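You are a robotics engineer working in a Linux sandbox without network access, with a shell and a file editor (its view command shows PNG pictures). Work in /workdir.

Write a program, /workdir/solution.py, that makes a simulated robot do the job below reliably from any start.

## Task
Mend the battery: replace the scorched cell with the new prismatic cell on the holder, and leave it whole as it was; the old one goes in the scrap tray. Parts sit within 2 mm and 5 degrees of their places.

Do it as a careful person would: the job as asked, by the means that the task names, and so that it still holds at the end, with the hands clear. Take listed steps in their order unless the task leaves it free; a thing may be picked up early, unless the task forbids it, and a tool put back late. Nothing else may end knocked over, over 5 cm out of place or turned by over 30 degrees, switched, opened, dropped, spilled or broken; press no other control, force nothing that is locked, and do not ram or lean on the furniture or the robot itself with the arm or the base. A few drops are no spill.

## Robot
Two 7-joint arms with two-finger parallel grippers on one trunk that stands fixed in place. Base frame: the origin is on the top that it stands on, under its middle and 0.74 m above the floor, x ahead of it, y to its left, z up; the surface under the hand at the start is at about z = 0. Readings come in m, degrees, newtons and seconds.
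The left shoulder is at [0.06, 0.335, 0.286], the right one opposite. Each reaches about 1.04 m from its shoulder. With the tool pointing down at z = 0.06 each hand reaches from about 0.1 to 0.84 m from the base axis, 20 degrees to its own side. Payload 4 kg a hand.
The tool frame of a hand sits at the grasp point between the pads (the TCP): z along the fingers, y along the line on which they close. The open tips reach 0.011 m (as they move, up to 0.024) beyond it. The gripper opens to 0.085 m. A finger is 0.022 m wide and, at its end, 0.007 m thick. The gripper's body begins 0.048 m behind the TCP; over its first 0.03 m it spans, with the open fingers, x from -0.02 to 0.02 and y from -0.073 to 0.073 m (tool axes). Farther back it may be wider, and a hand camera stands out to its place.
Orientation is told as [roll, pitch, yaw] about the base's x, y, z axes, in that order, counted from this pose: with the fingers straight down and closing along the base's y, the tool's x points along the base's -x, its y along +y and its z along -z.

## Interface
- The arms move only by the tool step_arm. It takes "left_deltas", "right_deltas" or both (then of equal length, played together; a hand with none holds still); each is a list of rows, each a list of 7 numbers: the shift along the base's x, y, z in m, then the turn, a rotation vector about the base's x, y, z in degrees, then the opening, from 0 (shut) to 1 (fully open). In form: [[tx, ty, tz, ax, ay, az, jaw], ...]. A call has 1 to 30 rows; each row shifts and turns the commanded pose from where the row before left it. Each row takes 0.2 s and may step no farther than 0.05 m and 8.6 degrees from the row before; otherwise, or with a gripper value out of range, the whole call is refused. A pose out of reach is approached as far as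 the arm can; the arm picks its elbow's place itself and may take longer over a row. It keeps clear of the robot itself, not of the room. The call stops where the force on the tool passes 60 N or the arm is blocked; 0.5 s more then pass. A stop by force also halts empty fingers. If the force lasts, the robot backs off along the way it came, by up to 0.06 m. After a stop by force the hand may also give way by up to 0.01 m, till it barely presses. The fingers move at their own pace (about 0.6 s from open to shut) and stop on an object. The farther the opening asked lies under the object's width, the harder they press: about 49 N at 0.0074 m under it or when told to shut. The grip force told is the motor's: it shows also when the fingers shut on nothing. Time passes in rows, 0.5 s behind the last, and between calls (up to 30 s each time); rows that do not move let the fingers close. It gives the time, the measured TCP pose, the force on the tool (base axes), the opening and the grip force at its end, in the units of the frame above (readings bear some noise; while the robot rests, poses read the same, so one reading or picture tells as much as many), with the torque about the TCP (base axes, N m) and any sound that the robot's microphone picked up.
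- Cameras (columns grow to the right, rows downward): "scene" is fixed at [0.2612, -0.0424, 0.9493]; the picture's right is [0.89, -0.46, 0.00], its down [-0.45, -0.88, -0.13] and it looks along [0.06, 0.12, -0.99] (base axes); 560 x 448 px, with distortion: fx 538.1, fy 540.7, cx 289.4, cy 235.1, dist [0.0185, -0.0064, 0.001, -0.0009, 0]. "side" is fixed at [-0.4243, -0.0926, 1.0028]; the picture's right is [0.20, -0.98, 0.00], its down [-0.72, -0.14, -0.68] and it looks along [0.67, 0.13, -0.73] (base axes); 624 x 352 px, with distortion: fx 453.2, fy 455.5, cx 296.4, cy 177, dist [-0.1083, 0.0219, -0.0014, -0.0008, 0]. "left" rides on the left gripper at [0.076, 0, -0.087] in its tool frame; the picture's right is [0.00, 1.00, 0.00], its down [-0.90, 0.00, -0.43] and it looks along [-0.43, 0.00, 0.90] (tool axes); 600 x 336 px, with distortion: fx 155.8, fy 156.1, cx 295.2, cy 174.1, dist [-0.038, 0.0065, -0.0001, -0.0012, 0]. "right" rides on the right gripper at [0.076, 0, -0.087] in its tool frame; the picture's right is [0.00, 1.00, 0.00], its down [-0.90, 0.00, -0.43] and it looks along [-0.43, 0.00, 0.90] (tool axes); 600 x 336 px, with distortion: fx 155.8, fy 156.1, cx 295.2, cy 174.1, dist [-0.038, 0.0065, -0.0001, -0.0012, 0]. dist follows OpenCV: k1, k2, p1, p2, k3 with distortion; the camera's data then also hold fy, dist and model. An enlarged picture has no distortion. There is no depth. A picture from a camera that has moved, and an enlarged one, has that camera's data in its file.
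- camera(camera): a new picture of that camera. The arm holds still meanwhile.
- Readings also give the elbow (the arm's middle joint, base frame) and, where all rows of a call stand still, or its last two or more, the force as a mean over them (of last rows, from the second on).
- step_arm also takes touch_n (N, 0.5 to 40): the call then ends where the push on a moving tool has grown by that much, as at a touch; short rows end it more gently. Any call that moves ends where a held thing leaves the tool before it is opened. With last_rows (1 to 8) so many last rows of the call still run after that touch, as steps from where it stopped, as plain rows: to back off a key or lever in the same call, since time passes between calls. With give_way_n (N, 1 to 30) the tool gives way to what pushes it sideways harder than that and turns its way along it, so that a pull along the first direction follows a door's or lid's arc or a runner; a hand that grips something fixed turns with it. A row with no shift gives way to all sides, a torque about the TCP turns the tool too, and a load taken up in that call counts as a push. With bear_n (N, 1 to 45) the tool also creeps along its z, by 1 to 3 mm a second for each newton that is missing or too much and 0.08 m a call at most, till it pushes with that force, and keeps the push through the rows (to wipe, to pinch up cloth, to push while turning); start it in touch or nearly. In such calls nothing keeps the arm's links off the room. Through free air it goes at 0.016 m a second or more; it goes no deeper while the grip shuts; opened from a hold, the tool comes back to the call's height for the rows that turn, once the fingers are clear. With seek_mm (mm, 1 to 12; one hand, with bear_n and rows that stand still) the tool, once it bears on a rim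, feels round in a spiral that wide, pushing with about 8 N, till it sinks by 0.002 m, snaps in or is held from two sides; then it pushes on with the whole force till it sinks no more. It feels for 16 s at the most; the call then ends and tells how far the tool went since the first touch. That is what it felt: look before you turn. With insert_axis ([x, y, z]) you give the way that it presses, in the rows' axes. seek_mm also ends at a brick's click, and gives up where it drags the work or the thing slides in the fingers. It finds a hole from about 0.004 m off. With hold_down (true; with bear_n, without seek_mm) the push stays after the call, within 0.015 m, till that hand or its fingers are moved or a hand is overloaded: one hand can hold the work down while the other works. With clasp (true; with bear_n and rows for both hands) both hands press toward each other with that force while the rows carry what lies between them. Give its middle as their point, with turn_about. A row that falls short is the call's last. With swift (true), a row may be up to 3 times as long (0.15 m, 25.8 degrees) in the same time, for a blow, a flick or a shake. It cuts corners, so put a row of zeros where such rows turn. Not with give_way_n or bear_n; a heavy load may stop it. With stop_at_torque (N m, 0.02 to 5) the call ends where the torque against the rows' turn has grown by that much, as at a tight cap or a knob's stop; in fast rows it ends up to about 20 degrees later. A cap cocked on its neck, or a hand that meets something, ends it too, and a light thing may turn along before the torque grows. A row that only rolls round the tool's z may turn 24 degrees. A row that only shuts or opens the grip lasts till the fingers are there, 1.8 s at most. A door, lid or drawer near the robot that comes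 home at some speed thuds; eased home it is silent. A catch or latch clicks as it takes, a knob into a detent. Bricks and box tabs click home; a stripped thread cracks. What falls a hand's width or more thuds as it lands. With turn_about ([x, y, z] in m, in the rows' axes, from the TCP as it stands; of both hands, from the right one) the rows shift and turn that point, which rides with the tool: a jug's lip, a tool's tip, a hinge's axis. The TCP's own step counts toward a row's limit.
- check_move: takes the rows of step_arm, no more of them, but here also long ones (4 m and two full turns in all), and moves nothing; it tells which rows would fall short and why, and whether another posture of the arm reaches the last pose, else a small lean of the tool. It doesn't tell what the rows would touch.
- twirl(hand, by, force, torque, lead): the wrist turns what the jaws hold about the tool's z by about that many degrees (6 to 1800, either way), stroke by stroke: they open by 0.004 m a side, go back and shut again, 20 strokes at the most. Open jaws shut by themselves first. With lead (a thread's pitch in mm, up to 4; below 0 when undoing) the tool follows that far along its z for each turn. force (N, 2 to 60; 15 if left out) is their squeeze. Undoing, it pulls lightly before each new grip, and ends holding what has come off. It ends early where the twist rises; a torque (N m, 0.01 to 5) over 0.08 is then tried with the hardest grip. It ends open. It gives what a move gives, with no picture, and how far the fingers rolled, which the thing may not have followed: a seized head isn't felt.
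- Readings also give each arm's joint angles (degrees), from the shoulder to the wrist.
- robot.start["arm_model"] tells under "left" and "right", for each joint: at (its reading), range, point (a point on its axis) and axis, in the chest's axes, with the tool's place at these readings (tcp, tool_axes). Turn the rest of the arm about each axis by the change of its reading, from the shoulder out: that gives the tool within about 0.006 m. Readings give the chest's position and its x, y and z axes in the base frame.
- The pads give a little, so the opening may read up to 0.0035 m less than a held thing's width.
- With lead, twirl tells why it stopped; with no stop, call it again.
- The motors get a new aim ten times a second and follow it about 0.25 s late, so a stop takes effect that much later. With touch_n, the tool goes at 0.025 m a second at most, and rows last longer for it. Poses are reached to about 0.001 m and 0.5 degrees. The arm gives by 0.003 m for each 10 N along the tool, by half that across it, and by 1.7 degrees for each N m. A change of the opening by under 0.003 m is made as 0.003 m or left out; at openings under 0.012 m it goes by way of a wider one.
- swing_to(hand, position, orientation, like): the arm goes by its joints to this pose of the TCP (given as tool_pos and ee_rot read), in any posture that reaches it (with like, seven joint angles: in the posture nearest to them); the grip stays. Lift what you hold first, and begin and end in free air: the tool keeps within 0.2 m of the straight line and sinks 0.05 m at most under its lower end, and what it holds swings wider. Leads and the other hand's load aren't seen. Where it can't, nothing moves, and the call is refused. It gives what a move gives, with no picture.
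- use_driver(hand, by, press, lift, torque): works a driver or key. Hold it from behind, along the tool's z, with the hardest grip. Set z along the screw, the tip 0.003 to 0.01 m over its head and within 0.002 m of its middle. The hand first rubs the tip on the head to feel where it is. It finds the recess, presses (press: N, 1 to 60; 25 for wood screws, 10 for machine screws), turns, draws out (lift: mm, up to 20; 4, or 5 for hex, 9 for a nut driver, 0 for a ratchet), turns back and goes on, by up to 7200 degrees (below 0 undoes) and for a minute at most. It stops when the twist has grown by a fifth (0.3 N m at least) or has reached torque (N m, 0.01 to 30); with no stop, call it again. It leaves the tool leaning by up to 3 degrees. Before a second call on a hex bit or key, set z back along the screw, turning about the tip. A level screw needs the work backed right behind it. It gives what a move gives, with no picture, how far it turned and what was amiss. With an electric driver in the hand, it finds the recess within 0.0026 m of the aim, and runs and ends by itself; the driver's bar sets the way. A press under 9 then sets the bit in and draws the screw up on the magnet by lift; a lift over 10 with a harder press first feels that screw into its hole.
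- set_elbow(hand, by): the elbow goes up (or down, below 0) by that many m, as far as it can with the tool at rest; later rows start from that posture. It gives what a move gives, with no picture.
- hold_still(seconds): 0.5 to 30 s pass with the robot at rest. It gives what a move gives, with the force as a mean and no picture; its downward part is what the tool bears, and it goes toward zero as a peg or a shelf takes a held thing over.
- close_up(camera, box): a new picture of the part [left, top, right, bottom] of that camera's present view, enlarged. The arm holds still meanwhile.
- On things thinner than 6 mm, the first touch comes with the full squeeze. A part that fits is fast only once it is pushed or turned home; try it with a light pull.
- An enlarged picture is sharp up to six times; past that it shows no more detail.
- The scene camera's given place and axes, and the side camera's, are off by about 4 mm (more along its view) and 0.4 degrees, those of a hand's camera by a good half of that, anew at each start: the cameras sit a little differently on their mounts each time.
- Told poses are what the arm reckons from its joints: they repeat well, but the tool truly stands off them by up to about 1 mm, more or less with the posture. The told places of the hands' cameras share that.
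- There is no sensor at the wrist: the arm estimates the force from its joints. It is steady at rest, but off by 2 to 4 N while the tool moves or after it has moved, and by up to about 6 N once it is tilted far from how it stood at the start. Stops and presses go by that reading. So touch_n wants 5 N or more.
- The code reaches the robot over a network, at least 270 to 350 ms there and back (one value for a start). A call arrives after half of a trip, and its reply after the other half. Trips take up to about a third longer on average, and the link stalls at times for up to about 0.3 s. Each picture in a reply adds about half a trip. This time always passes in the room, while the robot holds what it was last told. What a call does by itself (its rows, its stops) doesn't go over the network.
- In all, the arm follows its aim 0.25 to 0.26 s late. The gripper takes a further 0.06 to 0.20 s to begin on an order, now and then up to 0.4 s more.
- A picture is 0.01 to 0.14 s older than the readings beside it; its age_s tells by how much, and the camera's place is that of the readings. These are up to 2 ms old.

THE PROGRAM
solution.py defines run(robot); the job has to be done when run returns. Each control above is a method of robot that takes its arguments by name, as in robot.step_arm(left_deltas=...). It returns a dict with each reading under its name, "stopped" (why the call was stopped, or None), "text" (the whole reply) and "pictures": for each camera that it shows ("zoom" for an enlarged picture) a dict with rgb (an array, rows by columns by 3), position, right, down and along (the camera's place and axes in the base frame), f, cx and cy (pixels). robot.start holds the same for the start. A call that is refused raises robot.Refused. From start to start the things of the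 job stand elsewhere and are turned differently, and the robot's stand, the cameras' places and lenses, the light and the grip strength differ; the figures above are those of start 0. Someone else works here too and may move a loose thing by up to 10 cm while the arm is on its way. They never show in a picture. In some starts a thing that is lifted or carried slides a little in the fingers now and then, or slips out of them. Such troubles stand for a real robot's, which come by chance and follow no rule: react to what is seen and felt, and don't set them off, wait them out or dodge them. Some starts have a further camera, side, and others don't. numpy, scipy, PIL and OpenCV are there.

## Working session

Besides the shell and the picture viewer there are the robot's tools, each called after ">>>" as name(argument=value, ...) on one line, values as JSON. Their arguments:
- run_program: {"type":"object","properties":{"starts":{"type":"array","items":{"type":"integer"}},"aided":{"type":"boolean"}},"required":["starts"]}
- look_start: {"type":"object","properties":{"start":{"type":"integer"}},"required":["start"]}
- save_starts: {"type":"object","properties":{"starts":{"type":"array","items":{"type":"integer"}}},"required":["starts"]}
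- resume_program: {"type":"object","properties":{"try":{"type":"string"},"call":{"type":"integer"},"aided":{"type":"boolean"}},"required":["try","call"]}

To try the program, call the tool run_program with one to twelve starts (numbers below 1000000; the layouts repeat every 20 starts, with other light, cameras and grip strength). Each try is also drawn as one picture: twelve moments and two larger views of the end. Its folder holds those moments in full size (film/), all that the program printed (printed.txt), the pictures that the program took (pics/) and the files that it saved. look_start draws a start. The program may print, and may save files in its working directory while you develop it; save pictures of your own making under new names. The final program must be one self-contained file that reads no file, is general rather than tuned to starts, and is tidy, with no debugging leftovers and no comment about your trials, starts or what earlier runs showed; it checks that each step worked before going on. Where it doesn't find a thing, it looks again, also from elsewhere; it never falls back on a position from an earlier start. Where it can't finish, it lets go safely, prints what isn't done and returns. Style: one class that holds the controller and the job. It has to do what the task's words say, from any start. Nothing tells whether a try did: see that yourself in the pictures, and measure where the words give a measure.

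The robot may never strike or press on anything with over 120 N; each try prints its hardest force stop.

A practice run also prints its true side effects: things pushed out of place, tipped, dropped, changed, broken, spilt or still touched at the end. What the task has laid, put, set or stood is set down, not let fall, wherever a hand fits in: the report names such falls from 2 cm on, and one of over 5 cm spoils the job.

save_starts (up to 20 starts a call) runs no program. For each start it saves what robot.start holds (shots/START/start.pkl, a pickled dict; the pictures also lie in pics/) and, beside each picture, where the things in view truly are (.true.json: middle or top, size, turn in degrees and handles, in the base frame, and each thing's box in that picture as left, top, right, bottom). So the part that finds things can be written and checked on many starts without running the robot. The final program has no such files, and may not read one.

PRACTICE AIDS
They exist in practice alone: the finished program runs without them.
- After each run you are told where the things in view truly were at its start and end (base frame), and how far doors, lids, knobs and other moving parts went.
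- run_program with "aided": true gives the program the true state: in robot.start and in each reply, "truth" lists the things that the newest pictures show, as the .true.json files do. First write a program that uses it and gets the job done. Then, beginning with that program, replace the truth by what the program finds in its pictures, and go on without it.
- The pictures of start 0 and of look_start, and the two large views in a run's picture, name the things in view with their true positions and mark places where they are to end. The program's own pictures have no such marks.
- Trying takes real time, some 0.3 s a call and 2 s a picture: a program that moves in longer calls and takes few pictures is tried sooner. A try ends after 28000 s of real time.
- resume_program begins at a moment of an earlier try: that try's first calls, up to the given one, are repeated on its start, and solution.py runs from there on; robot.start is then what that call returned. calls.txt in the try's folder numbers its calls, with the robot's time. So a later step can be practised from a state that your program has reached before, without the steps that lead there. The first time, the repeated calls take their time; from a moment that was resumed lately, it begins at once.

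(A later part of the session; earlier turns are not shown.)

```bash
cd /workdir && cat src/c_look.py && cat dry.py dryfall.py mock.py sm.sh
```

```text
    def visit(self, hands, targets):
        """Take one of some empty hands to the best of some poses; gives the hand, if any could get there."""
        way = cheapest(self.plan(hand, [target], self.opening(hand))
                       for hand in hands if not self.load[hand] for target in targets)
        if way:
            self.begin(way)
        return way and way.hand

    def views_from(self, stands):
        """Pictures from the fixed cameras and from each empty hand at some stands (x, outward y, turn)."""
        views = []
        for (hand, side), (x, y, yaw) in itertools.product(SIDES.items(), stands):
            if self.visit([hand], [pose((x, side * y, SURVEY_HEIGHT), -side * yaw) @ DOWN]):
                views.append(self.picture(hand))
        return views + [self.picture(camera) for camera in self.lenses if camera not in HANDS]

    def find_things(self, views):
        """Look for the things of the job among all that stands on the mat; gives the heights seen."""
        heights, solid = carve(views)
        depth = ndimage.distance_transform_edt((heights > 0) & bench_of(heights)) * MAP_PITCH
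        places, self.things = np.dstack([MAP_PLACES, np.zeros(heights.shape)]), {}
        unclaimed = heights < 20
        for name in ("battery", "tray", "holder", "new cell"):
            model = self.model(name)
            size = np.ptp(model["bounds"], axis=0)
            fits = unclaimed & (depth > size[:2].min() / 2 - 0.012) & (heights * MAP_PITCH > size[2] / 2)
            found = search(model, [pose()], views, places[fits])
            if found and found[0][0] > LEAST_SCORE[name]:
                self.things[name] = found[0][1]
                if name == "battery":
                    unclaimed &= box_distance(model["bounds"], carry(inverse(found[0][1]), places)) > 0.005
        return heights, solid

    def map_room(self, heights, solid):
        """Distances to all that is neither the robot nor a thing of the job; round the mat stand walls."""
        bench, places = bench_of(heights), np.dstack([MAP_PLACES, np.full(heights.shape, 0.01)])
        shoulders = np.min([np.linalg.norm(MAP_PLACES - arm["points"][0, :2], axis=2) for arm in self.arms.values()], 0)
        known = (shoulders < 0.17) | (box_distance(np.array([(-0.4, -0.08, 0), (0.1, 0.08, 1)]), places) < 0.03)
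        for name, where in self.things.items():
            known |= box_distance(self.model(name)["bounds"], carry(inverse(where), places)) < 0.025
        blobs = ndimage.label((heights > 0) & ndimage.binary_erosion(bench, iterations=2) & ~known)[0]
        foreign = (np.bincount(blobs.ravel()) > 3)[blobs] & (blobs > 0)
        levels = np.arange(MAP_SHAPE[2])
        taken = foreign[..., None] & (levels < heights[..., None])
        overhang = ndimage.maximum_filter(taken[..., :MAP_TALLEST], (17, 17, 1)) & solid
        overhang &= ndimage.binary_dilation(foreign)[..., None]
        taken[..., 13:MAP_TALLEST] |= overhang[..., 13:]
        taken[~bench & (shoulders > 0.25)] = True
        self.room = (ndimage.distance_transform_edt(~taken) * MAP_PITCH - MAP_PITCH / 2).astype(np.float32)
        self.bench = bench & ~ndimage.binary_erosion(foreign, iterations=2)
        unseen = (shoulders < 0.13) | (np.linalg.norm(MAP_PLACES, axis=2) < 0.12) | (MAP_PLACES[..., 0] < 0.02)
        self.elbow_room = ndimage.distance_transform_edt(bench & ~foreign & ~unseen) * MAP_PITCH

    def survey(self):
        """Raise the hands, calibrate their cameras and take stock of the bench."""
        views = [self.picture(camera) for camera in self.lenses if camera not in HANDS]
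        for hand in HANDS:
            now = self.tool(hand)
            inward = 0.08 * (self.arms[hand]["points"][1] - now[:3, 3]) * (not self.setbacks)
            self.move(hand, [shifted(now, (*inward[:2], max(SURVEY_HEIGHT - now[2, 3], 0)))])
            self.calibrate(hand)
            views.append(self.picture(hand))
        for stands in SURVEY_STANDS:
            views += self.views_from(stands)
            heights, solid = self.find_things(views)
            if missing := {"battery", "tray", "new cell"} - set(self.things):
                self.things = {}
            else:
                return self.map_room(heights, solid)
        raise Setback("found no " + " and no ".join(sorted(missing)))

    def where(self, name):
        return self.things["battery"] @ self.seats[name] if name in self.fitted else self.things[name]

    def middle(self, name):
        return carry(self.where(name), self.model(name)["bounds"]).mean(0)

    def gaps_round(self, name, where):
        """The gap from a loose part at a pose to each of the other things."""
        balls = carry(where, load_balls(self.model(name))[:, :3])
        return {other: box_distance(self.model(other)["bounds"], carry(inverse(place), balls)).min() - 0.008
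                for other, place in self.things.items() if other != name}

    def neighbours(self, name, gap, where=None):
        """The other things that a loose one lies on, in or close to."""
        gaps = self.gaps_round(name, self.things[name] if where is None else where)
        return tuple(other for other in gaps if gaps[other] < gap)

    def close_up_of(self, hand, name, where, show_load=False):
        around = self.model(name)["bounds"] + [[-0.018], [0.018]]
        return self.close_up(hand, carry(where, box_corners(around)), show_load)

    def beside_battery(self, name, views):
        """Views in which to look for a loose part, with the battery accounted for."""
        if name not in WORK_GRIPS:
            return views
        return [explained(view, self.model("battery"), self.things["battery"]) for view in views]

    def measure(self, name, level, leaning, views):
        """The pose of a thing in close views, from guesses that keep their tilt and others; None if it isn't there."""
        model, fits = self.model(name), []
        for index, guess in enumerate(level + leaning):
            spin, leans = np.abs(guess[:3, :3].T), index >= len(level)
            leeway = [0.005] * 3 + [6] * 3 if leans else np.r_[spin @ (0.005, 0.005, 0.002), spin @ (0.02, 0.02, 5)]
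            where, share = fit_edges(model, guess, views, leeway)
            score = match_scores(model, where[None], views, 400, 0)[0]
            twin = {"new cell": "old cell", "old cell": "new cell"}.get(name)
            mistaken = twin and match_scores(MODELS[twin], where[None], views, 400, 0)[0] > score + 0.03
            if share > LEAST_SHARE + 0.05 * leans and score > LEAST_AGREEMENT and not mistaken:
                fits.append((share + score - 0.1 * leans, where))
        return ranked(fits)[0][1] if fits else None

    def measure_near(self, name, guess, view):
        model, views = self.model(name), self.beside_battery(name, [view])
        twins = [guess]
        if "cell" in name and tilt_of(guess) > 20:
            twins = half_turns(model, guess)
        elif "cell" in name or name == "bridge" or (name == "battery" and self.fitted == {"bridge"} and self.pocket is None):
            twins.append(guess @ FLIP)
        polished = ranked(polish(model, twin, views) for twin in twins)[0][1]
        level = [polished] + [guess] * int(apart(polished, guess)[1] < 90)
        may_lean = name in WORK_GRIPS and (not is_level(guess) or self.neighbours(name, 0.006, guess))
        return self.measure(name, level, [level[-1], tumble(model, polished, views)[1]] if may_lean else [], views)

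    def sight(self, hand, name):
        """Measure a thing from where the hand is; gives the view, or None and forgets it if it isn't there."""
        guess = self.last_seen[name] = self.things[name]
        view = self.close_up_of(hand, name, guess)
        where = self.measure_near(name, guess, view)
        if where is None:
            del self.things[name]
            return None
        if name == "battery" and apart(where, guess)[1] > 90:
            self.seats["lid"] = FLIP @ self.seats["lid"]
        self.things[name] = where
        return view

    def look(self, hand, name):
        view = self.sight(hand, name)
        if view is None:
            raise Setback(f"the {name} is not where it was")
        return view

    def look_at_load(self, hand):
        """Measure how a part lies in the fingers, since it may have slid or turned in them."""
        name, held = self.load[hand]
        tool = self.tool(hand)
        where = fit_in_hand(MODELS[name], tool, held, self.close_up_of(hand, name, tool @ held, show_load=True))
        if where is not None:
            self.load[hand] = name, inverse(tool) @ where
        return where is not None

    def stand_over(self, name, where, turns=(0, 180, 90, 270)):
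        """Bring an empty hand to where its camera has a good view down on a thing; gives the hand."""
        corners = carry(where, box_corners(self.model(name)["bounds"]))
        for height, aside in ((0.085, 0.04), (0.13, 0.03), (0.17, 0.09)):
            spot = (*corners.mean(0)[:2], corners[:, 2].max() + height)
            stands = [pose(spot, yaw_of(where) + turn) @ pose((aside, 0, 0)) @ DOWN for turn in turns]
            if hand := self.visit(HANDS, stands[:2]) or self.visit(HANDS, stands[2:]):
                if self.opening(hand) < 0.03:
                    self.set_jaw(hand, 0.05)
                return hand
        return None

    def look_at_battery(self):
        hand = self.stand_over("battery", self.things["battery"])
        if not hand:
            raise Setback("no hand can look at the battery")
        return hand

    def is_on_seat(self, name):
        """Whether a part that got away has dropped back on its seat, told by the bright colours of its top."""
        model, seat = MODELS[name], self.things["battery"] @ self.seats[name]
        view = self.close_up_of(self.look_at_battery(), "battery", self.things["battery"])
        if "cell" not in name:
            where = self.measure_near(name, seat, view)
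            return where is not None and apart(where, seat)[0] < 0.004 and tilt_of(where) < 3
        spots = model["spots"][(model["spots"][:, 5] > 0) & (model["spots"][:, 6] == RED)]
        return np.mean(labels_at(view, carry(seat, spots[:, :3])) == RED) > 0.5

    def resting_places(self, name, spot, reach):
        """The points near a spot on which a lost thing may rest: on the bench, in the tray and on other things."""
        near = self.bench & (np.linalg.norm(MAP_PLACES - spot[:2], axis=2) < reach)
        places = np.c_[MAP_PLACES[near], np.zeros(near.sum())]
        for other, where in self.things.items():
            model = self.model(other)
            under = box_distance(model["bounds"], carry(inverse(where), places * (1, 1, 0) + (0, 0, 0.005))) < 0.004
            top = max(carry(where, box_corners(box))[:, 2].max() for box in model["boxes"] if np.ptp(box[:, 1]) > 0.04)
            places[under, 2] = 0.004 if other == "tray" else np.nan if "cell" in other else top
        return places[np.isfinite(places[:, 2]) & ((places[:, 2] == 0) | (name in WORK_GRIPS))]

    def inspect(self, name, guess):
        """Look from two sides at where a lost thing seems to be; gives its pose, if it is there."""
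        model, views, turns = self.model(name), [], (0, 180, 90, 270)
        spot = carry(guess, model["bounds"]).mean(0)
        while len(views) < 2 and (hand := self.stand_over(name, guess, turns)):
            views.append(self.close_up(hand, spot + grid(*[(-0.08, 0.08)] * 2, (-0.02, 0.03))))
            taken = yaw_of(self.tool(hand) @ DOWN) - yaw_of(guess)
            turns = (taken + 100, taken - 100, taken + 160, taken - 60, taken + 60)
        if not views:
            return None
        views = self.beside_battery(name, views)
        level = search(model, rests(name), views, self.resting_places(name, spot, 0.05))[:6]
        leaning = search_freely(model, views, spot)[:2] if name in WORK_GRIPS else []
        return self.measure(name, [where for _, where in level], [where for _, where in leaning], views)

    def find_again(self, name):
        """Search for a thing that has moved or fallen: first round where it was, then all over the bench."""
        views, last = [self.picture(camera) for camera in self.lenses], self.last_seen[name]
        over_battery = name in self.seats and np.linalg.norm((last - self.things["battery"])[:2, 3]) < 0.08
        if over_battery:
            if self.is_on_seat(name):
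                return self.fitted.add(name)
            views += [self.picture(hand) for hand in HANDS]
        for stands, reach in zip(((), *SURVEY_STANDS), (0.25, 0.5, 1.0)):
            views += self.views_from(stands) if stands else []
            places = self.resting_places(name, last[:3, 3], reach)
            found = search(self.model(name), rests(name), self.beside_battery(name, views), places)
            guesses = [guess for score, guess in found if score > LEAST_SCORE[name] - 0.15]
            guesses += [raised(self.things["battery"] @ self.seats[name], 0.02)] if over_battery and not stands else []
            while guesses:
                if (where := self.inspect(name, guesses[0])) is not None:
                    self.things[name] = where @ FLIP if name == "battery" and apart(where, last)[1] > 90 else where
                    return None
                guesses = [guess for guess in guesses if apart(guess, guesses[0])[0] > 0.07][:2]
        raise Setback(f"cannot find the {name}")

"""dry run of the whole job on the kinematic stand-in, with perfect sight"""
from mock import *
import sys,time,io,contextlib
from solution import *
class Dry(BatteryMender):
    def survey(s): pass
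    def sight(s,h,n): return True
    def comes_off(s,h,r): return bool(s.holder) or 'cell' in s.load[h][0]
    def nudge_plan(s,h,n):
        r=super().nudge_plan(h,n); s.log.append('nudge%s'%r[0]); return r
    def look(s,h,n): return None
    def look_at_load(s,h): return True
    def find_scorched_cell(s):
        s.look_at_battery(); p=s.P; s.pocket,s.seats['old cell'],s.seats['new cell']=p,POCKETS[p],POCKETS[p]; s.fitted.add('old cell')
    def close_on(s,h,n,w):
        s.robot.width[h]=w; s.set_jaw(h,0); s.log.append('%s:%s%d'%(n,h[0],round(tilt_of(s.tool(h)@DOWN))))
    def lower(s,h,t,f): s.move(h,[t]); return 0
    def press(s,h,n): s.log.append('fit'); return True
    def set_down(s,w):
        s.log.append('set(%.2f,%.2f)'%tuple(w.poses[1][:2,3])); super().set_down(w)
S.ATTEMPTS=3
def dry(i,P,edit=None):
    d=pickle.load(open(f'shots/{i}/map.pkl','rb')); r=Mock(i); r.q=d['q']; r.start.update(r.reply())
    m=Dry(r); m.things=d['things']; m.room=d['room'].astype(np.float32); m.elbow_room=d['elbow_room']; m.bench=d['elbow_room']>0; m.P=P; m.log=[]
    from dv import truth
    if abs((yaw_of(m.things['battery'])-truth(i)['battery case']['yaw']+180)%360-180)>90: m.things['battery']=m.things['battery']@FLIP
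    if edit: edit(m)
    t=time.time(); b=io.StringIO()
    with contextlib.redirect_stdout(b): m.mend()
    L=b.getvalue().splitlines()
    print(i,P,'%.0fs cpu %.0fs %d calls %d sw'%(time.time()-t,r.t,r.n,r.swings),' '.join(m.log),'|',sorted(set(L[:-1])),L[-1][:40],flush=True)
    return m
if __name__=='__main__':
    for i in map(int,sys.argv[1:]): dry(i,2)
"""plan-only test: a part lies fallen at random places; can it be brought to its goal?"""
from dry import *
import collections
def trial(i,name,k,seed):
    rng=np.random.default_rng(seed)
    d=pickle.load(open(f'shots/{i}/map.pkl','rb')); r=Mock(i); r.q=d['q']; r.start.update(r.reply())
    m=Dry(r); m.things=d['things']; m.room=d['room'].astype(np.float32); m.elbow_room=d['elbow_room']; m.bench=d['elbow_room']>0; m.log=[]
    m.pocket=2; m.seats['old cell']=m.seats['new cell']=POCKETS[2]; m.things.pop('new cell')
    m.fitted={'old cell':set(),'new cell':set(),'bridge':{'new cell'},'lid':{'new cell','bridge'}}[name]
    rest=rests(name)[k]
    while True:
        p=m.things['battery'][:2,3]+rng.normal(0,.15,2); T=pose((*p,0),rng.uniform(0,360))@rest
        P=carry(T,np.vstack([load_balls(MODELS[name])[:,:3]]))
        c=np.rint((P[:,:2]-MAP_ORIGIN[:2])/MAP_PITCH).astype(int)
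        if (c<0).any() or (c>=MAP_SHAPE[:2]).any() or m.elbow_room[c[:,0],c[:,1]].min()<.02: continue
        m.things[name]=T
        if not m.neighbours(name,0.002): break
    t=time.time(); b=io.StringIO()
    with contextlib.redirect_stdout(b): ok=m.attempt(m.scrap_old_cell) if name=='old cell' else m.attempt(m.fit,name)
    print('OK  ' if ok else 'FAIL',i,name,k,seed,'at %.2f %.2f'%tuple(p),m.neighbours(name,.03) if name in m.things else '','%.0fs cpu'%(time.time()-t),' '.join(m.log),'|',sorted(set(b.getvalue().splitlines())),flush=True)
    return m
if __name__=='__main__':
    S.ATTEMPTS=2
    name,k=sys.argv[1],int(sys.argv[2])
    for seed in range(int(sys.argv[3]),int(sys.argv[4])): trial(seed%20,name,k,seed)
"""kinematic stand-in for the robot (dev only)"""
import pickle,numpy as np
import solution as S
class Mock:
    class Refused(Exception): pass
    def __init__(s,i,state=None):
        s.start=pickle.load(open(f'/workdir/shots/{i}/start.pkl','rb')); s.start['text']=''
        if state: s.start.update(state)
        s.arms={h:S.arm_model(s.start,h) for h in S.HANDS}
        s.q={h:np.array([s.start[h+'_joint angles']],float) for h in S.HANDS}
        s.op={h:.085 for h in S.HANDS}; s.t=0; s.n=0; s.swings=0; s.width={h:0 for h in S.HANDS}
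        s.start.update(s.reply())
    def reply(s):
        r={'stopped':None,'text':'','clock':s.t}; s.n+=1
        for h in S.HANDS:
            T=S.forward(s.arms[h],s.q[h])[0][0]
            r[h+'_tool_pos']=T[:3,3]; r[h+'_ee_rot']=S.Rotation.from_matrix((T@S.DOWN)[:3,:3]).as_euler('xyz',degrees=True)
            r[h+'_joint angles']=s.q[h][0]; r[h+'_opening']=s.op[h]; r[h+'_force']=[0,0,0]
        return r
    def step_arm(s,left_deltas=None,right_deltas=None,**k):
        for h,rows in(('left',left_deltas),('right',right_deltas)):
            if rows is None: continue
            T=S.forward(s.arms[h],s.q[h])[0][0]
            for r in rows:
                T=S.shifted(T,r[:3]); T[:3,:3]=S.Rotation.from_rotvec(r[3:6],degrees=True).as_matrix()@T[:3,:3]
                s.q[h],ok=S.solve(s.arms[h],s.q[h],T,4); s.op[h]=max(r[6]*.085,s.width[h]); s.t+=.2
        s.t+=.9; return s.reply()
    def swing_to(s,hand,position,orientation,like):
        s.t+=1+np.abs(s.q[hand]-like).max()/25; s.q[hand]=np.array([like]); s.swings+=1; return s.reply()
    def camera(s,camera): return dict(s.reply(),pictures={camera:s.start['pictures'][camera]})
# summary of a run's logs
for d in runs/$1_start*; do echo "=== $d"; grep -E "Setback|BAD|NONE|STOPPED|find_again|nudge|Traceback|Error|DROP|Not done|mended|push" $d/log.txt | uniq -c | sed -E 's/^ +1 //; s/; the commanded pose is now the measured one//; s/array//' | cut -c1-${2:-210}; done
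```

```bash
cd /workdir && cat src/a_head.py | head -420
```

```text
"""Mend the battery: swap its scorched cell for the new one and close it again.

One hand holds the case while the other pulls off the lid and the contact bridge and draws the
scorched cell.  Things are found by matching box models to the pictures, and every grasp and every
fit is lined up with a close view from the working hand.  Lengths are in metres, angles in degrees
and poses are 4 x 4 matrices; the part models are written in millimetres.
"""
import collections
import itertools

import cv2
import numpy as np
from scipy import ndimage
from scipy.sparse.csgraph import dijkstra
from scipy.spatial.distance import cdist
from scipy.spatial.transform import Rotation

HANDS = ("right", "left")
SIDES = {"right": -1, "left": 1}
OTHER = {"left": "right", "right": "left"}
FULL_OPENING = 0.085
GREY, GREEN, WHITE, DARK, BLUE, RED, ORANGE, KNOWN = range(8)
DOWN = np.diag([-1.0, 1.0, -1.0, 1.0])
JOINT_WEIGHTS = np.array([1, 1.2, 0.8, 1, 0.6, 0.7, 0.35])
SURVEY_HEIGHT, SURVEY_FLOOR = 0.35, 0.28
SURVEY_STANDS = (((0.46, 0.2, 180), (0.24, 0.04, 135), (0.33, 0.38, 0)),
                 ((0.5, 0.04, 180), (0.18, 0.1, 45), (0.4, 0.3, 90)))
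TRAVEL_GAP, WORK_GAP = 0.02, 0.003
ATTEMPTS = 12
LEAST_SHARE, LEAST_AGREEMENT = 0.32, 0.1
LEAST_SCORE = {"battery": 0.2, "lid": 0.2, "bridge": 0.1, "new cell": -0.04, "old cell": -0.04, "tray": 0.15, "holder": 0.05}


# ---------------------------------------------------------------------------------- geometry
def pose(place=(0, 0, 0), yaw=0.0, pitch=0.0, roll=0.0):
    matrix = np.eye(4)
    matrix[:3, :3] = Rotation.from_euler("xyz", [roll, pitch, yaw], degrees=True).as_matrix()
    matrix[:3, 3] = place
    return matrix


def inverse(matrix):
    return np.linalg.inv(matrix)


def carry(matrix, points):
    """Points of a frame (or of a stack of frames) in the frame above it."""
    return np.asarray(points) @ np.swapaxes(matrix[..., :3, :3], -1, -2) + matrix[..., None, :3, 3]


def shifted(matrix, shift):
    result = matrix.copy()
    result[:3, 3] += shift
    return result


def raised(matrix, height):
    return shifted(matrix, (0, 0, height))


def yaw_of(matrix):
    return np.degrees(np.arctan2(matrix[1, 0], matrix[0, 0]))


def tilt_of(matrix):
    return np.degrees(np.arccos(np.clip(matrix[2, 2], -1, 1)))


def turn_between(first, second):
    return Rotation.from_matrix(second[:3, :3] @ first[:3, :3].T).as_rotvec(degrees=True)


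def is_level(matrix):
    """Whether a pose lies square on one of its faces."""
    return np.abs(matrix[2, :3]).max() > 0.9995


def apart(first, second):
    """Distance and angle between two poses."""
    return np.linalg.norm(second[:3, 3] - first[:3, 3]), np.linalg.norm(turn_between(first, second))


def backed(tool, distance):
    """A tool pose drawn back along its fingers."""
    return shifted(tool, -distance * tool[:3, 2])


def line_through(poses, stride=0.02, turn=8.0):
    """The given poses with others filled in between them."""
    result = [poses[0]]
    for first, second in zip(poses, poses[1:]):
        distance, angle = apart(first, second)
        count = int(max(distance / stride, angle / turn)) + 1
        for share in np.arange(1, count + 1) / count:
            step = shifted(first, share * (second[:3, 3] - first[:3, 3]))
            rotation = Rotation.from_rotvec(share * turn_between(first, second), degrees=True)
            step[:3, :3] = rotation.as_matrix() @ first[:3, :3]
            result.append(step)
    return np.array(result)


def grid(*axes):
    return np.stack(np.meshgrid(*axes, indexing="ij"), -1).reshape(-1, len(axes))


def box_corners(box):
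    return grid(*np.transpose(box))


def box_distance(box, points):
    excess = np.abs(points - box.mean(0)) - (box[1] - box[0]) / 2
    return np.linalg.norm(np.maximum(excess, 0), axis=-1) + np.minimum(excess.max(-1), 0)


def box_hides(box, points, eye):
    """Whether the box lies on the line from each point to the eye."""
    sight = eye - points + 1e-12
    first, second = (box[0] - points) / sight, (box[1] - points) / sight
    enter, leave = np.minimum(first, second).max(-1), np.maximum(first, second).min(-1)
    return (enter < leave) & (leave > 0)


def beads(first, second, count):
    shares = np.linspace(0, 1, count)[:, None]
    return np.asarray(first)[..., None, :] * (1 - shares) + np.asarray(second)[..., None, :] * shares


# ------------------------------------------------------------------------------- part models
def block(middle, size, colour, marks=(), corner=0.0, outlined=True):
    """A coloured box.  Marks are (middle, size, colour[, "round"]) and lie flat on its faces."""
    middle, half = np.array(middle, float), np.array(size) / 2

    def colour_at(points):
        result = np.full(len(points), colour)
        for place, extent, paint, *is_round in marks:
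            offset = np.abs(points - place) / (np.array(extent) / 2 + 0.01)
            result[(np.linalg.norm(offset, axis=1) if is_round else offset.max(1)) <= 1] = paint
        return result

    def spread(centre, reach, pitch):
        counts = np.maximum(1, np.round(2 * reach / pitch)).astype(int)
        return centre + grid(*[(np.arange(n) + 0.5) * 2 / n - 1 for n in counts]) * reach

    def rim(centre, reach, normal, trim):
        for axis, side in itertools.product(np.flatnonzero(normal == 0), (-1, 1)):
            outward = side * np.eye(3)[axis]
            along = np.abs(np.cross(normal, outward))
            points = spread(centre + outward * reach, along * np.maximum(reach - trim - 1, 0), 2.0)
            yield points, np.tile(outward, (len(points), 1)), trim * along[2] / 1000

    spots, edges = [], []
    for normal in np.vstack([np.eye(3), -np.eye(3)]):
        flat = 1 - np.abs(normal)
        face = middle + normal * half
        points = spread(face, flat * half, max(5.0, max(size) / 18))
        spots += [(*p, *normal, c) for p, c in zip(points, colour_at(points))]
        for points, outward, radius in rim(face, half, normal, corner) if outlined else ():
            for p, o, inner, outer in zip(points, outward, colour_at(points - outward),
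                                          colour_at(points - normal)):
                edges.append((*p, *normal, *o, inner, outer, True, radius))
        for place, extent, _, *is_round in marks:
            if abs((place - face) @ normal) > 0.01 or np.dot(extent, normal):
                continue
            borders = rim(np.array(place, float), np.array(extent) / 2, normal, 0)
            if is_round:
                angles = np.arange(12) * np.pi / 6
                outward = np.c_[np.cos(angles), np.sin(angles)] @ np.eye(3)[flat > 0]
                borders = [(place + outward * extent / 2, outward, 0)]
            for points, outward, _ in borders:
                for p, o, inner, outer in zip(points, outward, colour_at(points - 0.4 * outward),
                                              colour_at(points + 0.4 * outward)):
                    if inner != outer and np.all(np.abs(p + 0.4 * o - middle) <= half + 0.01):
                        edges.append((*p, *normal, *o, inner, outer, False, 0))
    spots, edges = np.array(spots), np.array(edges).reshape(-1, 13)
    spots[:, :3] /= 1000
    edges[:, :3] /= 1000
    return {"boxes": np.array([[middle - half, middle + half]]) / 1000, "spots": spots, "edges": edges}


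def joined(colour, *pieces):
    """One model with a main colour from several, each given alone or as (model, pose), turned by half turns only.

    A model has boxes (low and high corner), spots (point, normal, colour) and edges (point, normal
    of the face, way out of the face or mark, inner colour, outer colour, whether it is a box's edge,
    radius of its rounding).
    """
    boxes, spots, edges = [], [], []
    for piece in pieces:
        model, where = piece if isinstance(piece, tuple) else (piece, np.eye(4))
        boxes.append(np.sort(carry(where, model["boxes"]), axis=1))
        for rows, collected, vectors in ((model["spots"], spots, (3,)), (model["edges"], edges, (3, 6))):
            rows = rows.copy()
            rows[:, :3] = carry(where, rows[:, :3])
            for column in vectors:
                rows[:, column:column + 3] = rows[:, column:column + 3] @ where[:3, :3].T
            collected.append(rows)
    boxes = np.vstack(boxes)

    def outside(points):
        return np.all([box_distance(box, points) > 0 for box in boxes], axis=0)

    spots, edges = np.vstack(spots), np.vstack(edges)
    spots, edges = (rows[outside(rows[:, :3] + 0.0005 * rows[:, 3:6])] for rows in (spots, edges))
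    in_shadow = (edges[:, 9] == DARK) & (edges[:, 11] > 0) & (edges[:, 5] > 0)
    edges = edges[~in_shadow | outside(edges[:, :3] + 0.006 * edges[:, 6:9] - 0.001 * edges[:, 3:6])]
    return {"boxes": boxes, "spots": spots, "edges": edges, "colour": colour,
            "bounds": np.array([boxes[:, 0].min(0), boxes[:, 1].max(0)])}


def cell_model(scorched):
    """The plus pole lies toward -y."""
    vent = [((0, 0, 81), (21, 21, 0), ORANGE, "round"), ((0, 0, 81), (13, 13, 0), DARK, "round")]
    faces = [((x, 0, 79), (0, 36, 58), DARK, "round") for x in (-12, 12)]
    if not scorched:
        vent = [((0, 0, 81), (9, 9, 0), WHITE, "round")]
        faces = [((x, 0, 54), (0, 34, 22), WHITE) for x in (-12, 12)]
    cap = [((0, 0, 80.2), (24, 52, 1.6), DARK)] + [((x, 0, 80.2), (0, 52, 1.6), DARK) for x in (-12, 12)]
    marks = [*faces, *cap, *vent, ((0, -15, 81), (18, 15, 0), RED), ((0, 15, 81), (18, 15, 0), DARK),
             ((0, -26, 73), (14, 0, 10), RED), ((0, 26, 73), (14, 0, 10), DARK)]
    studs = [block((0, y, 84.5), (8, 8, 7), WHITE, outlined=False) for y in (-15, 15)]
    return joined(BLUE, block((0, 0, 40.5), (24, 52, 81), BLUE, marks, corner=2.5), *studs)


CASE = joined(DARK, block((0, 0, 24), (124, 60, 48), DARK, corner=3),
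              block((-58, 0, 55), (3, 48, 14), RED, outlined=False),
              block((58, 0, 55), (3, 48, 14), GREY, outlined=False))
LID = joined(WHITE, block((0, 0, 31), (124, 60, 62), WHITE, corner=3,
                   marks=[((s * x, 0, 62), (2, 34, 0), DARK) for s in (-1, 1) for x in (38, 43, 48, 53)]),
             block((0, 0, 69.5), (56, 14, 15), WHITE, outlined=False))
BRIDGE = joined(ORANGE, block((0, 0, 3), (108, 50, 6), ORANGE, corner=3,
                      marks=[((-42, -15, 6), (20, 16.5, 0), RED), ((42, -15, 6), (20, 16.5, 0), DARK)]),
                block((0, 0, 13), (66, 12, 14), ORANGE, outlined=False))
MODELS = {"lid": LID, "bridge": BRIDGE, "new cell": cell_model(False), "old cell": cell_model(True),
          "tray": joined(RED, block((0, 0, 15), (150, 120, 30), RED, corner=6)),
          "holder": joined(WHITE, block((0, 0, 11), (70, 86, 22), WHITE, [((0, 0, 22), (26, 54, 0), DARK)], 5))}
MODELS["tray"]["solids"] = np.array([[(-75, y, 0), (75, y + 4, 30)] for y in (-60, 56)]
                                    + [[(x, -60, 0), (x + 4, 60, 30)] for x in (-75, 71)]) / 1000
LID_SEAT, BRIDGE_SEAT = pose((0, 0, 0.048)), pose((0, 0, 0.085))
POCKETS = [pose((x, 0, 0.004), 180 * (i % 2)) for i, x in enumerate((-0.042, -0.014, 0.014, 0.042))]
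FLIP = pose(yaw=180)
WORK_GRIPS = {"lid": (0.087, 0.014, 0.036), "bridge": (0.031, 0.012, 0.036),
              "new cell": (0.07, 0.052, 0.074), "old cell": (0.07, 0.052, 0.074)}
HOLD_LEANS = ((46, 180), (38, 180), (62, 0), (53, 0))
BENCH_MIDDLE = (0.36, 0)
HOLD_ROOM = np.array([(-0.2, -0.075, 0), (0.2, 0.075, 0.2)])
ON_A_FACE = ((90, 0), (-90, 0), (0, 90), (0, -90), (0, 180))
OTHER_RESTS = {"lid": (*ON_A_FACE, (0, 144), (0, -144)), "bridge": ((0, 142), (0, -142), (0, 180)),
               "new cell": ON_A_FACE, "old cell": ON_A_FACE}
TIPPING_BACK = {"lid": ((25, 0), (-25, 0)), "bridge": ((0, 55), (0, -55), (55, 0), (-55, 0))}
LIFTS = {"lid": 0.085, "bridge": 0.05, "new cell": 0.115, "old cell": 0.115}


def stood(name, turns):
    """A part turned by each of some (pitch, roll) and stood on a level top."""
    result = []
    for pitch, roll in turns:
        turn = pose(pitch=pitch, roll=roll)
        corners = carry(turn, np.vstack([box_corners(box) for box in MODELS.get(name, CASE)["boxes"]]))
        middle = (corners.min(0) + corners.max(0)) / 2
        result.append(shifted(turn, (-middle[0], -middle[1], -corners[:, 2].min())))
    return result


def rests(name):
    """The poses in which a part can lie on a level top, the upright one first."""
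    return stood(name, [(0, 0), *OTHER_RESTS.get(name, ())])


def ways_up(name):
    """The poses in which a part may be let go, in ranks: upright, tipping upright by itself, any other."""
    others = [rest for rest in rests(name)[1:] if rest[2, 2] > -0.9]
    return stood(name, [(0, 0)]), stood(name, TIPPING_BACK.get(name, ())), others


def tips_back(place):
    return 10 < tilt_of(place) < 75


def settled(name, place):
    """Where a part comes to rest when it is let go at a place."""
    if not tips_back(place):
        return place
    corners = box_corners(MODELS[name]["boxes"][0])
    heights = carry(place, corners)[:, 2]
    pivot = corners[heights < heights.min() + 0.001].mean(0, keepdims=True)
    upright = pose(yaw=yaw_of(place))
    return shifted(upright, (carry(place, pivot) - carry(upright, pivot))[0] * (1, 1, 0))


# ------------------------------------------------------------------------ shape of the robot
def tip_reach(opening):
    """How far the fingertips stand beyond the TCP."""
    return 0.024 - 0.057 + np.sqrt(0.057 ** 2 - (opening / 2 - 0.006) ** 2)


def hand_balls(opening):
    """Balls (x, y, z, radius) in the tool frame that cover a hand, its camera and its wrist."""
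    half, tip = opening / 2, tip_reach(opening)
    finger = [(x, half + 0.004, tip - z, 0.005) for x in (-0.006, 0.006) for z in (0.005, 0.018, 0.032)]
    finger += [(0, half + 0.011, tip - 0.022, 0.01), (0, half + 0.016, tip - 0.048, 0.015),
               (0, 0.041 + 0.4 * half, -0.052, 0.015), (0, 0.055, -0.076, 0.017),
               (0, 0.01 + half / 2, -0.056, 0.019), (0, 0.02, -0.075, 0.026), (0.064, 0.028, -0.153, 0.02)]
    body = [(0, 0, z, 0.042) for z in (-0.11, -0.14, -0.175, -0.21, -0.25)]
    body += [(-0.045, 0, -0.097, 0.019), (-0.045, 0, -0.112, 0.019), (0.081, 0, -0.101, 0.022),
             (0.052, 0, -0.117, 0.012), (0.064, 0, -0.153, 0.02), (0, 0, -0.3, 0.05)]
    return np.vstack([finger, np.array(finger) * (1, -1, 1, 1), body])


MAST_BOXES = np.array([[(-0.05, -0.045, 0), (0.052, 0.045, 0.085)], [(-0.105, -0.03, 0.06), (0.068, 0.03, 0.135)],
                       [(-0.3, -0.16, 0.8), (-0.05, 0.16, 1.0)]])
MAST_BALLS = np.c_[beads((-0.008, 0, 0.14), (-0.185, 0, 0.8), 26), np.full(26, 0.023)]
HAND_BALL_COUNT, LINK_BALL_COUNT = len(hand_balls(0)), 19
NO_BALLS = np.zeros((0, 4))
HAND_EYE = (0.076, 0, -0.087)
MAP_ORIGIN, MAP_SHAPE, MAP_PITCH, MAP_TALLEST = np.array([-0.4, -0.9, 0.005]), (140, 175, 90), 0.01, 28
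MAP_PLACES = (MAP_ORIGIN[:2] + MAP_PITCH * grid(*map(np.arange, MAP_SHAPE[:2]))).reshape(*MAP_SHAPE[:2], 2)


def fingertips(tool, opening):
    """The corners at the ends of the fingers."""
    return carry(tool, grid([-0.011, 0.011], [-opening / 2 - 0.007, opening / 2 + 0.007], [tip_reach(opening)]))


def arm_model(start, hand):
    """An arm's joints as twists in the base frame, with the tool's pose at the told joint angles."""
    told = start["arm_model"][hand]
    chest, tool = pose(start["chest position"]), pose(told["tcp"])
    chest[:3, :3], tool[:3, :3] = np.transpose(start["chest axes"]), np.transpose(told["tool_axes"])
    points, axes = carry(chest, told["point"]), told["axis"] @ chest[:3, :3].T
    axes /= np.linalg.norm(axes, axis=1, keepdims=True)
    twists = np.zeros((7, 4, 4))
    twists[:, :3, :3], twists[:, :3, 3] = np.cross(np.eye(3), axes[:, None]), np.cross(points, axes)
    tool = chest @ tool
    tool[:3, :3] = Rotation.from_matrix(tool[:3, :3]).as_matrix()
    foot = np.c_[beads(points[0] * (1, 1, 0), points[1], 9), [0.049] * 7 + [0.058, 0.062]]
    return {"at": np.array(told["at"]), "range": np.array(told["range"]), "twists": twists, "tool": tool,
            "points": points, "axes": axes, "foot": foot}


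def forward(arm, joints):
    """Tool poses, joint points and joint axes for rows of joint angles."""
    angles = np.radians(joints - arm["at"])[..., None, None]
    frames = np.eye(4) + np.sin(angles) * arm["twists"] + (1 - np.cos(angles)) * (arm["twists"] @ arm["twists"])
    for joint in range(1, 7):
        frames[:, joint] = frames[:, joint - 1] @ frames[:, joint]
    points = (frames[..., :3, :3] @ arm["points"][..., None])[..., 0] + frames[..., :3, 3]
    return frames[:, 6] @ arm["tool"], points, (frames[..., :3, :3] @ arm["axes"][..., None])[..., 0]


def solve(arm, joints, targets, rounds):
    """The nearest joint angles that bring the tool to the targets, and which of them are usable."""
    for _ in range(rounds):
        tools, points, axes = forward(arm, joints)
        turns = Rotation.from_matrix(targets[..., :3, :3] @ np.swapaxes(tools[:, :3, :3], 1, 2)).as_rotvec()
        error = np.hstack([targets[..., :3, 3] - tools[:, :3, 3], 0.3 * turns])
        rates = np.concatenate([np.cross(axes, tools[:, None, :3, 3] - points), 0.3 * axes], 2)
        stiffness = np.swapaxes(rates, 1, 2) @ rates + 1e-4 * np.eye(6)
        step = (rates @ np.linalg.solve(stiffness, error[..., None]))[..., 0]
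        joints = joints + np.degrees(step / np.maximum(1, 2 * np.abs(step).max(1, keepdims=True)))
    slack = np.minimum(joints - arm["range"][:, 0], arm["range"][:, 1] - joints)
    usable = (np.linalg.norm(error, axis=1) < 0.002) & (slack.min(1) > 4)
    return joints, usable & (joints[:, 3] > 22) & (np.abs(joints[:, 5]) > 12)


def follow(arm, joints, path):
    """The postures that each row of joint angles runs through along a path, and which get through."""
    postures, usable = [], True
    for target in path:
        last = joints
        joints, reached = solve(arm, joints, target, 3)
        usable &= reached & (np.abs(joints - last).max(1) < 16)
        postures.append(joints)
    return np.stack(postures, 1), usable


def some_postures(arm, count, swivel):
    """Elbow-up postures all round the shoulder, with the tool about straight down."""
    low, high = np.array([(-170, -15, -swivel, 60, -swivel / 3, 0, -170), (170, 50, swivel, 130, swivel / 3, 0, 170)])
    joints = np.random.default_rng(0).uniform(low, high, (count, 7))
    joints[:, 5] = np.clip(180 - joints[:, 1] - joints[:, 3], 25, 105)
    return joints


def arm_balls(arm, joints, tool_balls):
    """For each posture the balls on an arm: first those of the tool, then forearm and upper arm."""
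    tools, points, axes = forward(arm, joints)
    shoulder, elbow, wrist = points[:, 1], points[:, 3], points[:, 5]
    centres = [carry(tools, tool_balls[:, :3]), beads(wrist - 0.022 * axes[:, 5], wrist + 0.022 * axes[:, 5], 2),
               beads(wrist, elbow, 9)[:, 1:-1], beads(elbow - 0.025 * axes[:, 3], elbow + 0.025 * axes[:, 3], 2),
               beads(elbow, shoulder, 10)[:, 1:-1]]
    radii = np.r_[tool_balls[:, 3], [0.043] * 2, [0.05] * 7, [0.052] * 2, [0.06] * 8]
    return np.dstack([np.concatenate(centres, 1), np.broadcast_to(radii, (len(joints), len(radii)))])


def ball_gaps(balls, others):
    """The gap from each ball to the nearest of the others."""
    gaps = cdist(balls[..., :3].reshape(-1, 3), others[:, :3]) - others[:, 3]
    return gaps.min(1).reshape(balls.shape[:-1]) - balls[..., 3]


def load_balls(model):
    """Balls that cover the outside of a part, in its own frame."""
    low, high = model["bounds"][0] + 0.008, model["bounds"][1] - 0.008
    centres = grid(*[np.linspace(a, b, int((b - a) / 0.028) + 2) for a, b in zip(low, high)])
    centres = centres[np.min([box_distance(box, centres) for box in model["boxes"]], axis=0) < 0.006]
    return np.c_[centres, np.full(len(centres), 0.012)]


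# ----------------------------------------------------------------------------------- pictures
def colour_labels(rgb):
    hue, saturation, value = cv2.split(cv2.cvtColor(rgb.astype(np.float32), cv2.COLOR_RGB2HSV))
    greenish = (hue > 115) & (hue < 178) & (saturation > 0.24)
    mat = np.percentile(value[greenish], 70) if greenish.mean() > 0.03 else 135.0
    labels = np.full(hue.shape, GREY, np.uint8)
    labels[value < 0.62 * mat] = DARK
    labels[(saturation < 0.24) & (value > 0.85 * mat)] = WHITE
    labels[greenish & (value > 0.47 * mat)] = GREEN
    labels[(hue > 192) & (hue < 290) & (saturation > np.where(hue < 225, 0.45, 0.35)) & (value > 0.3 * mat)] = BLUE
    labels[((hue > 335) | (hue < 11)) & (saturation > 0.5) & (value > 0.4 * mat)] = RED
    labels[(hue >= 11) & (hue < 50) & (saturation > 0.48) & (value > 0.62 * mat)] = ORANGE
```

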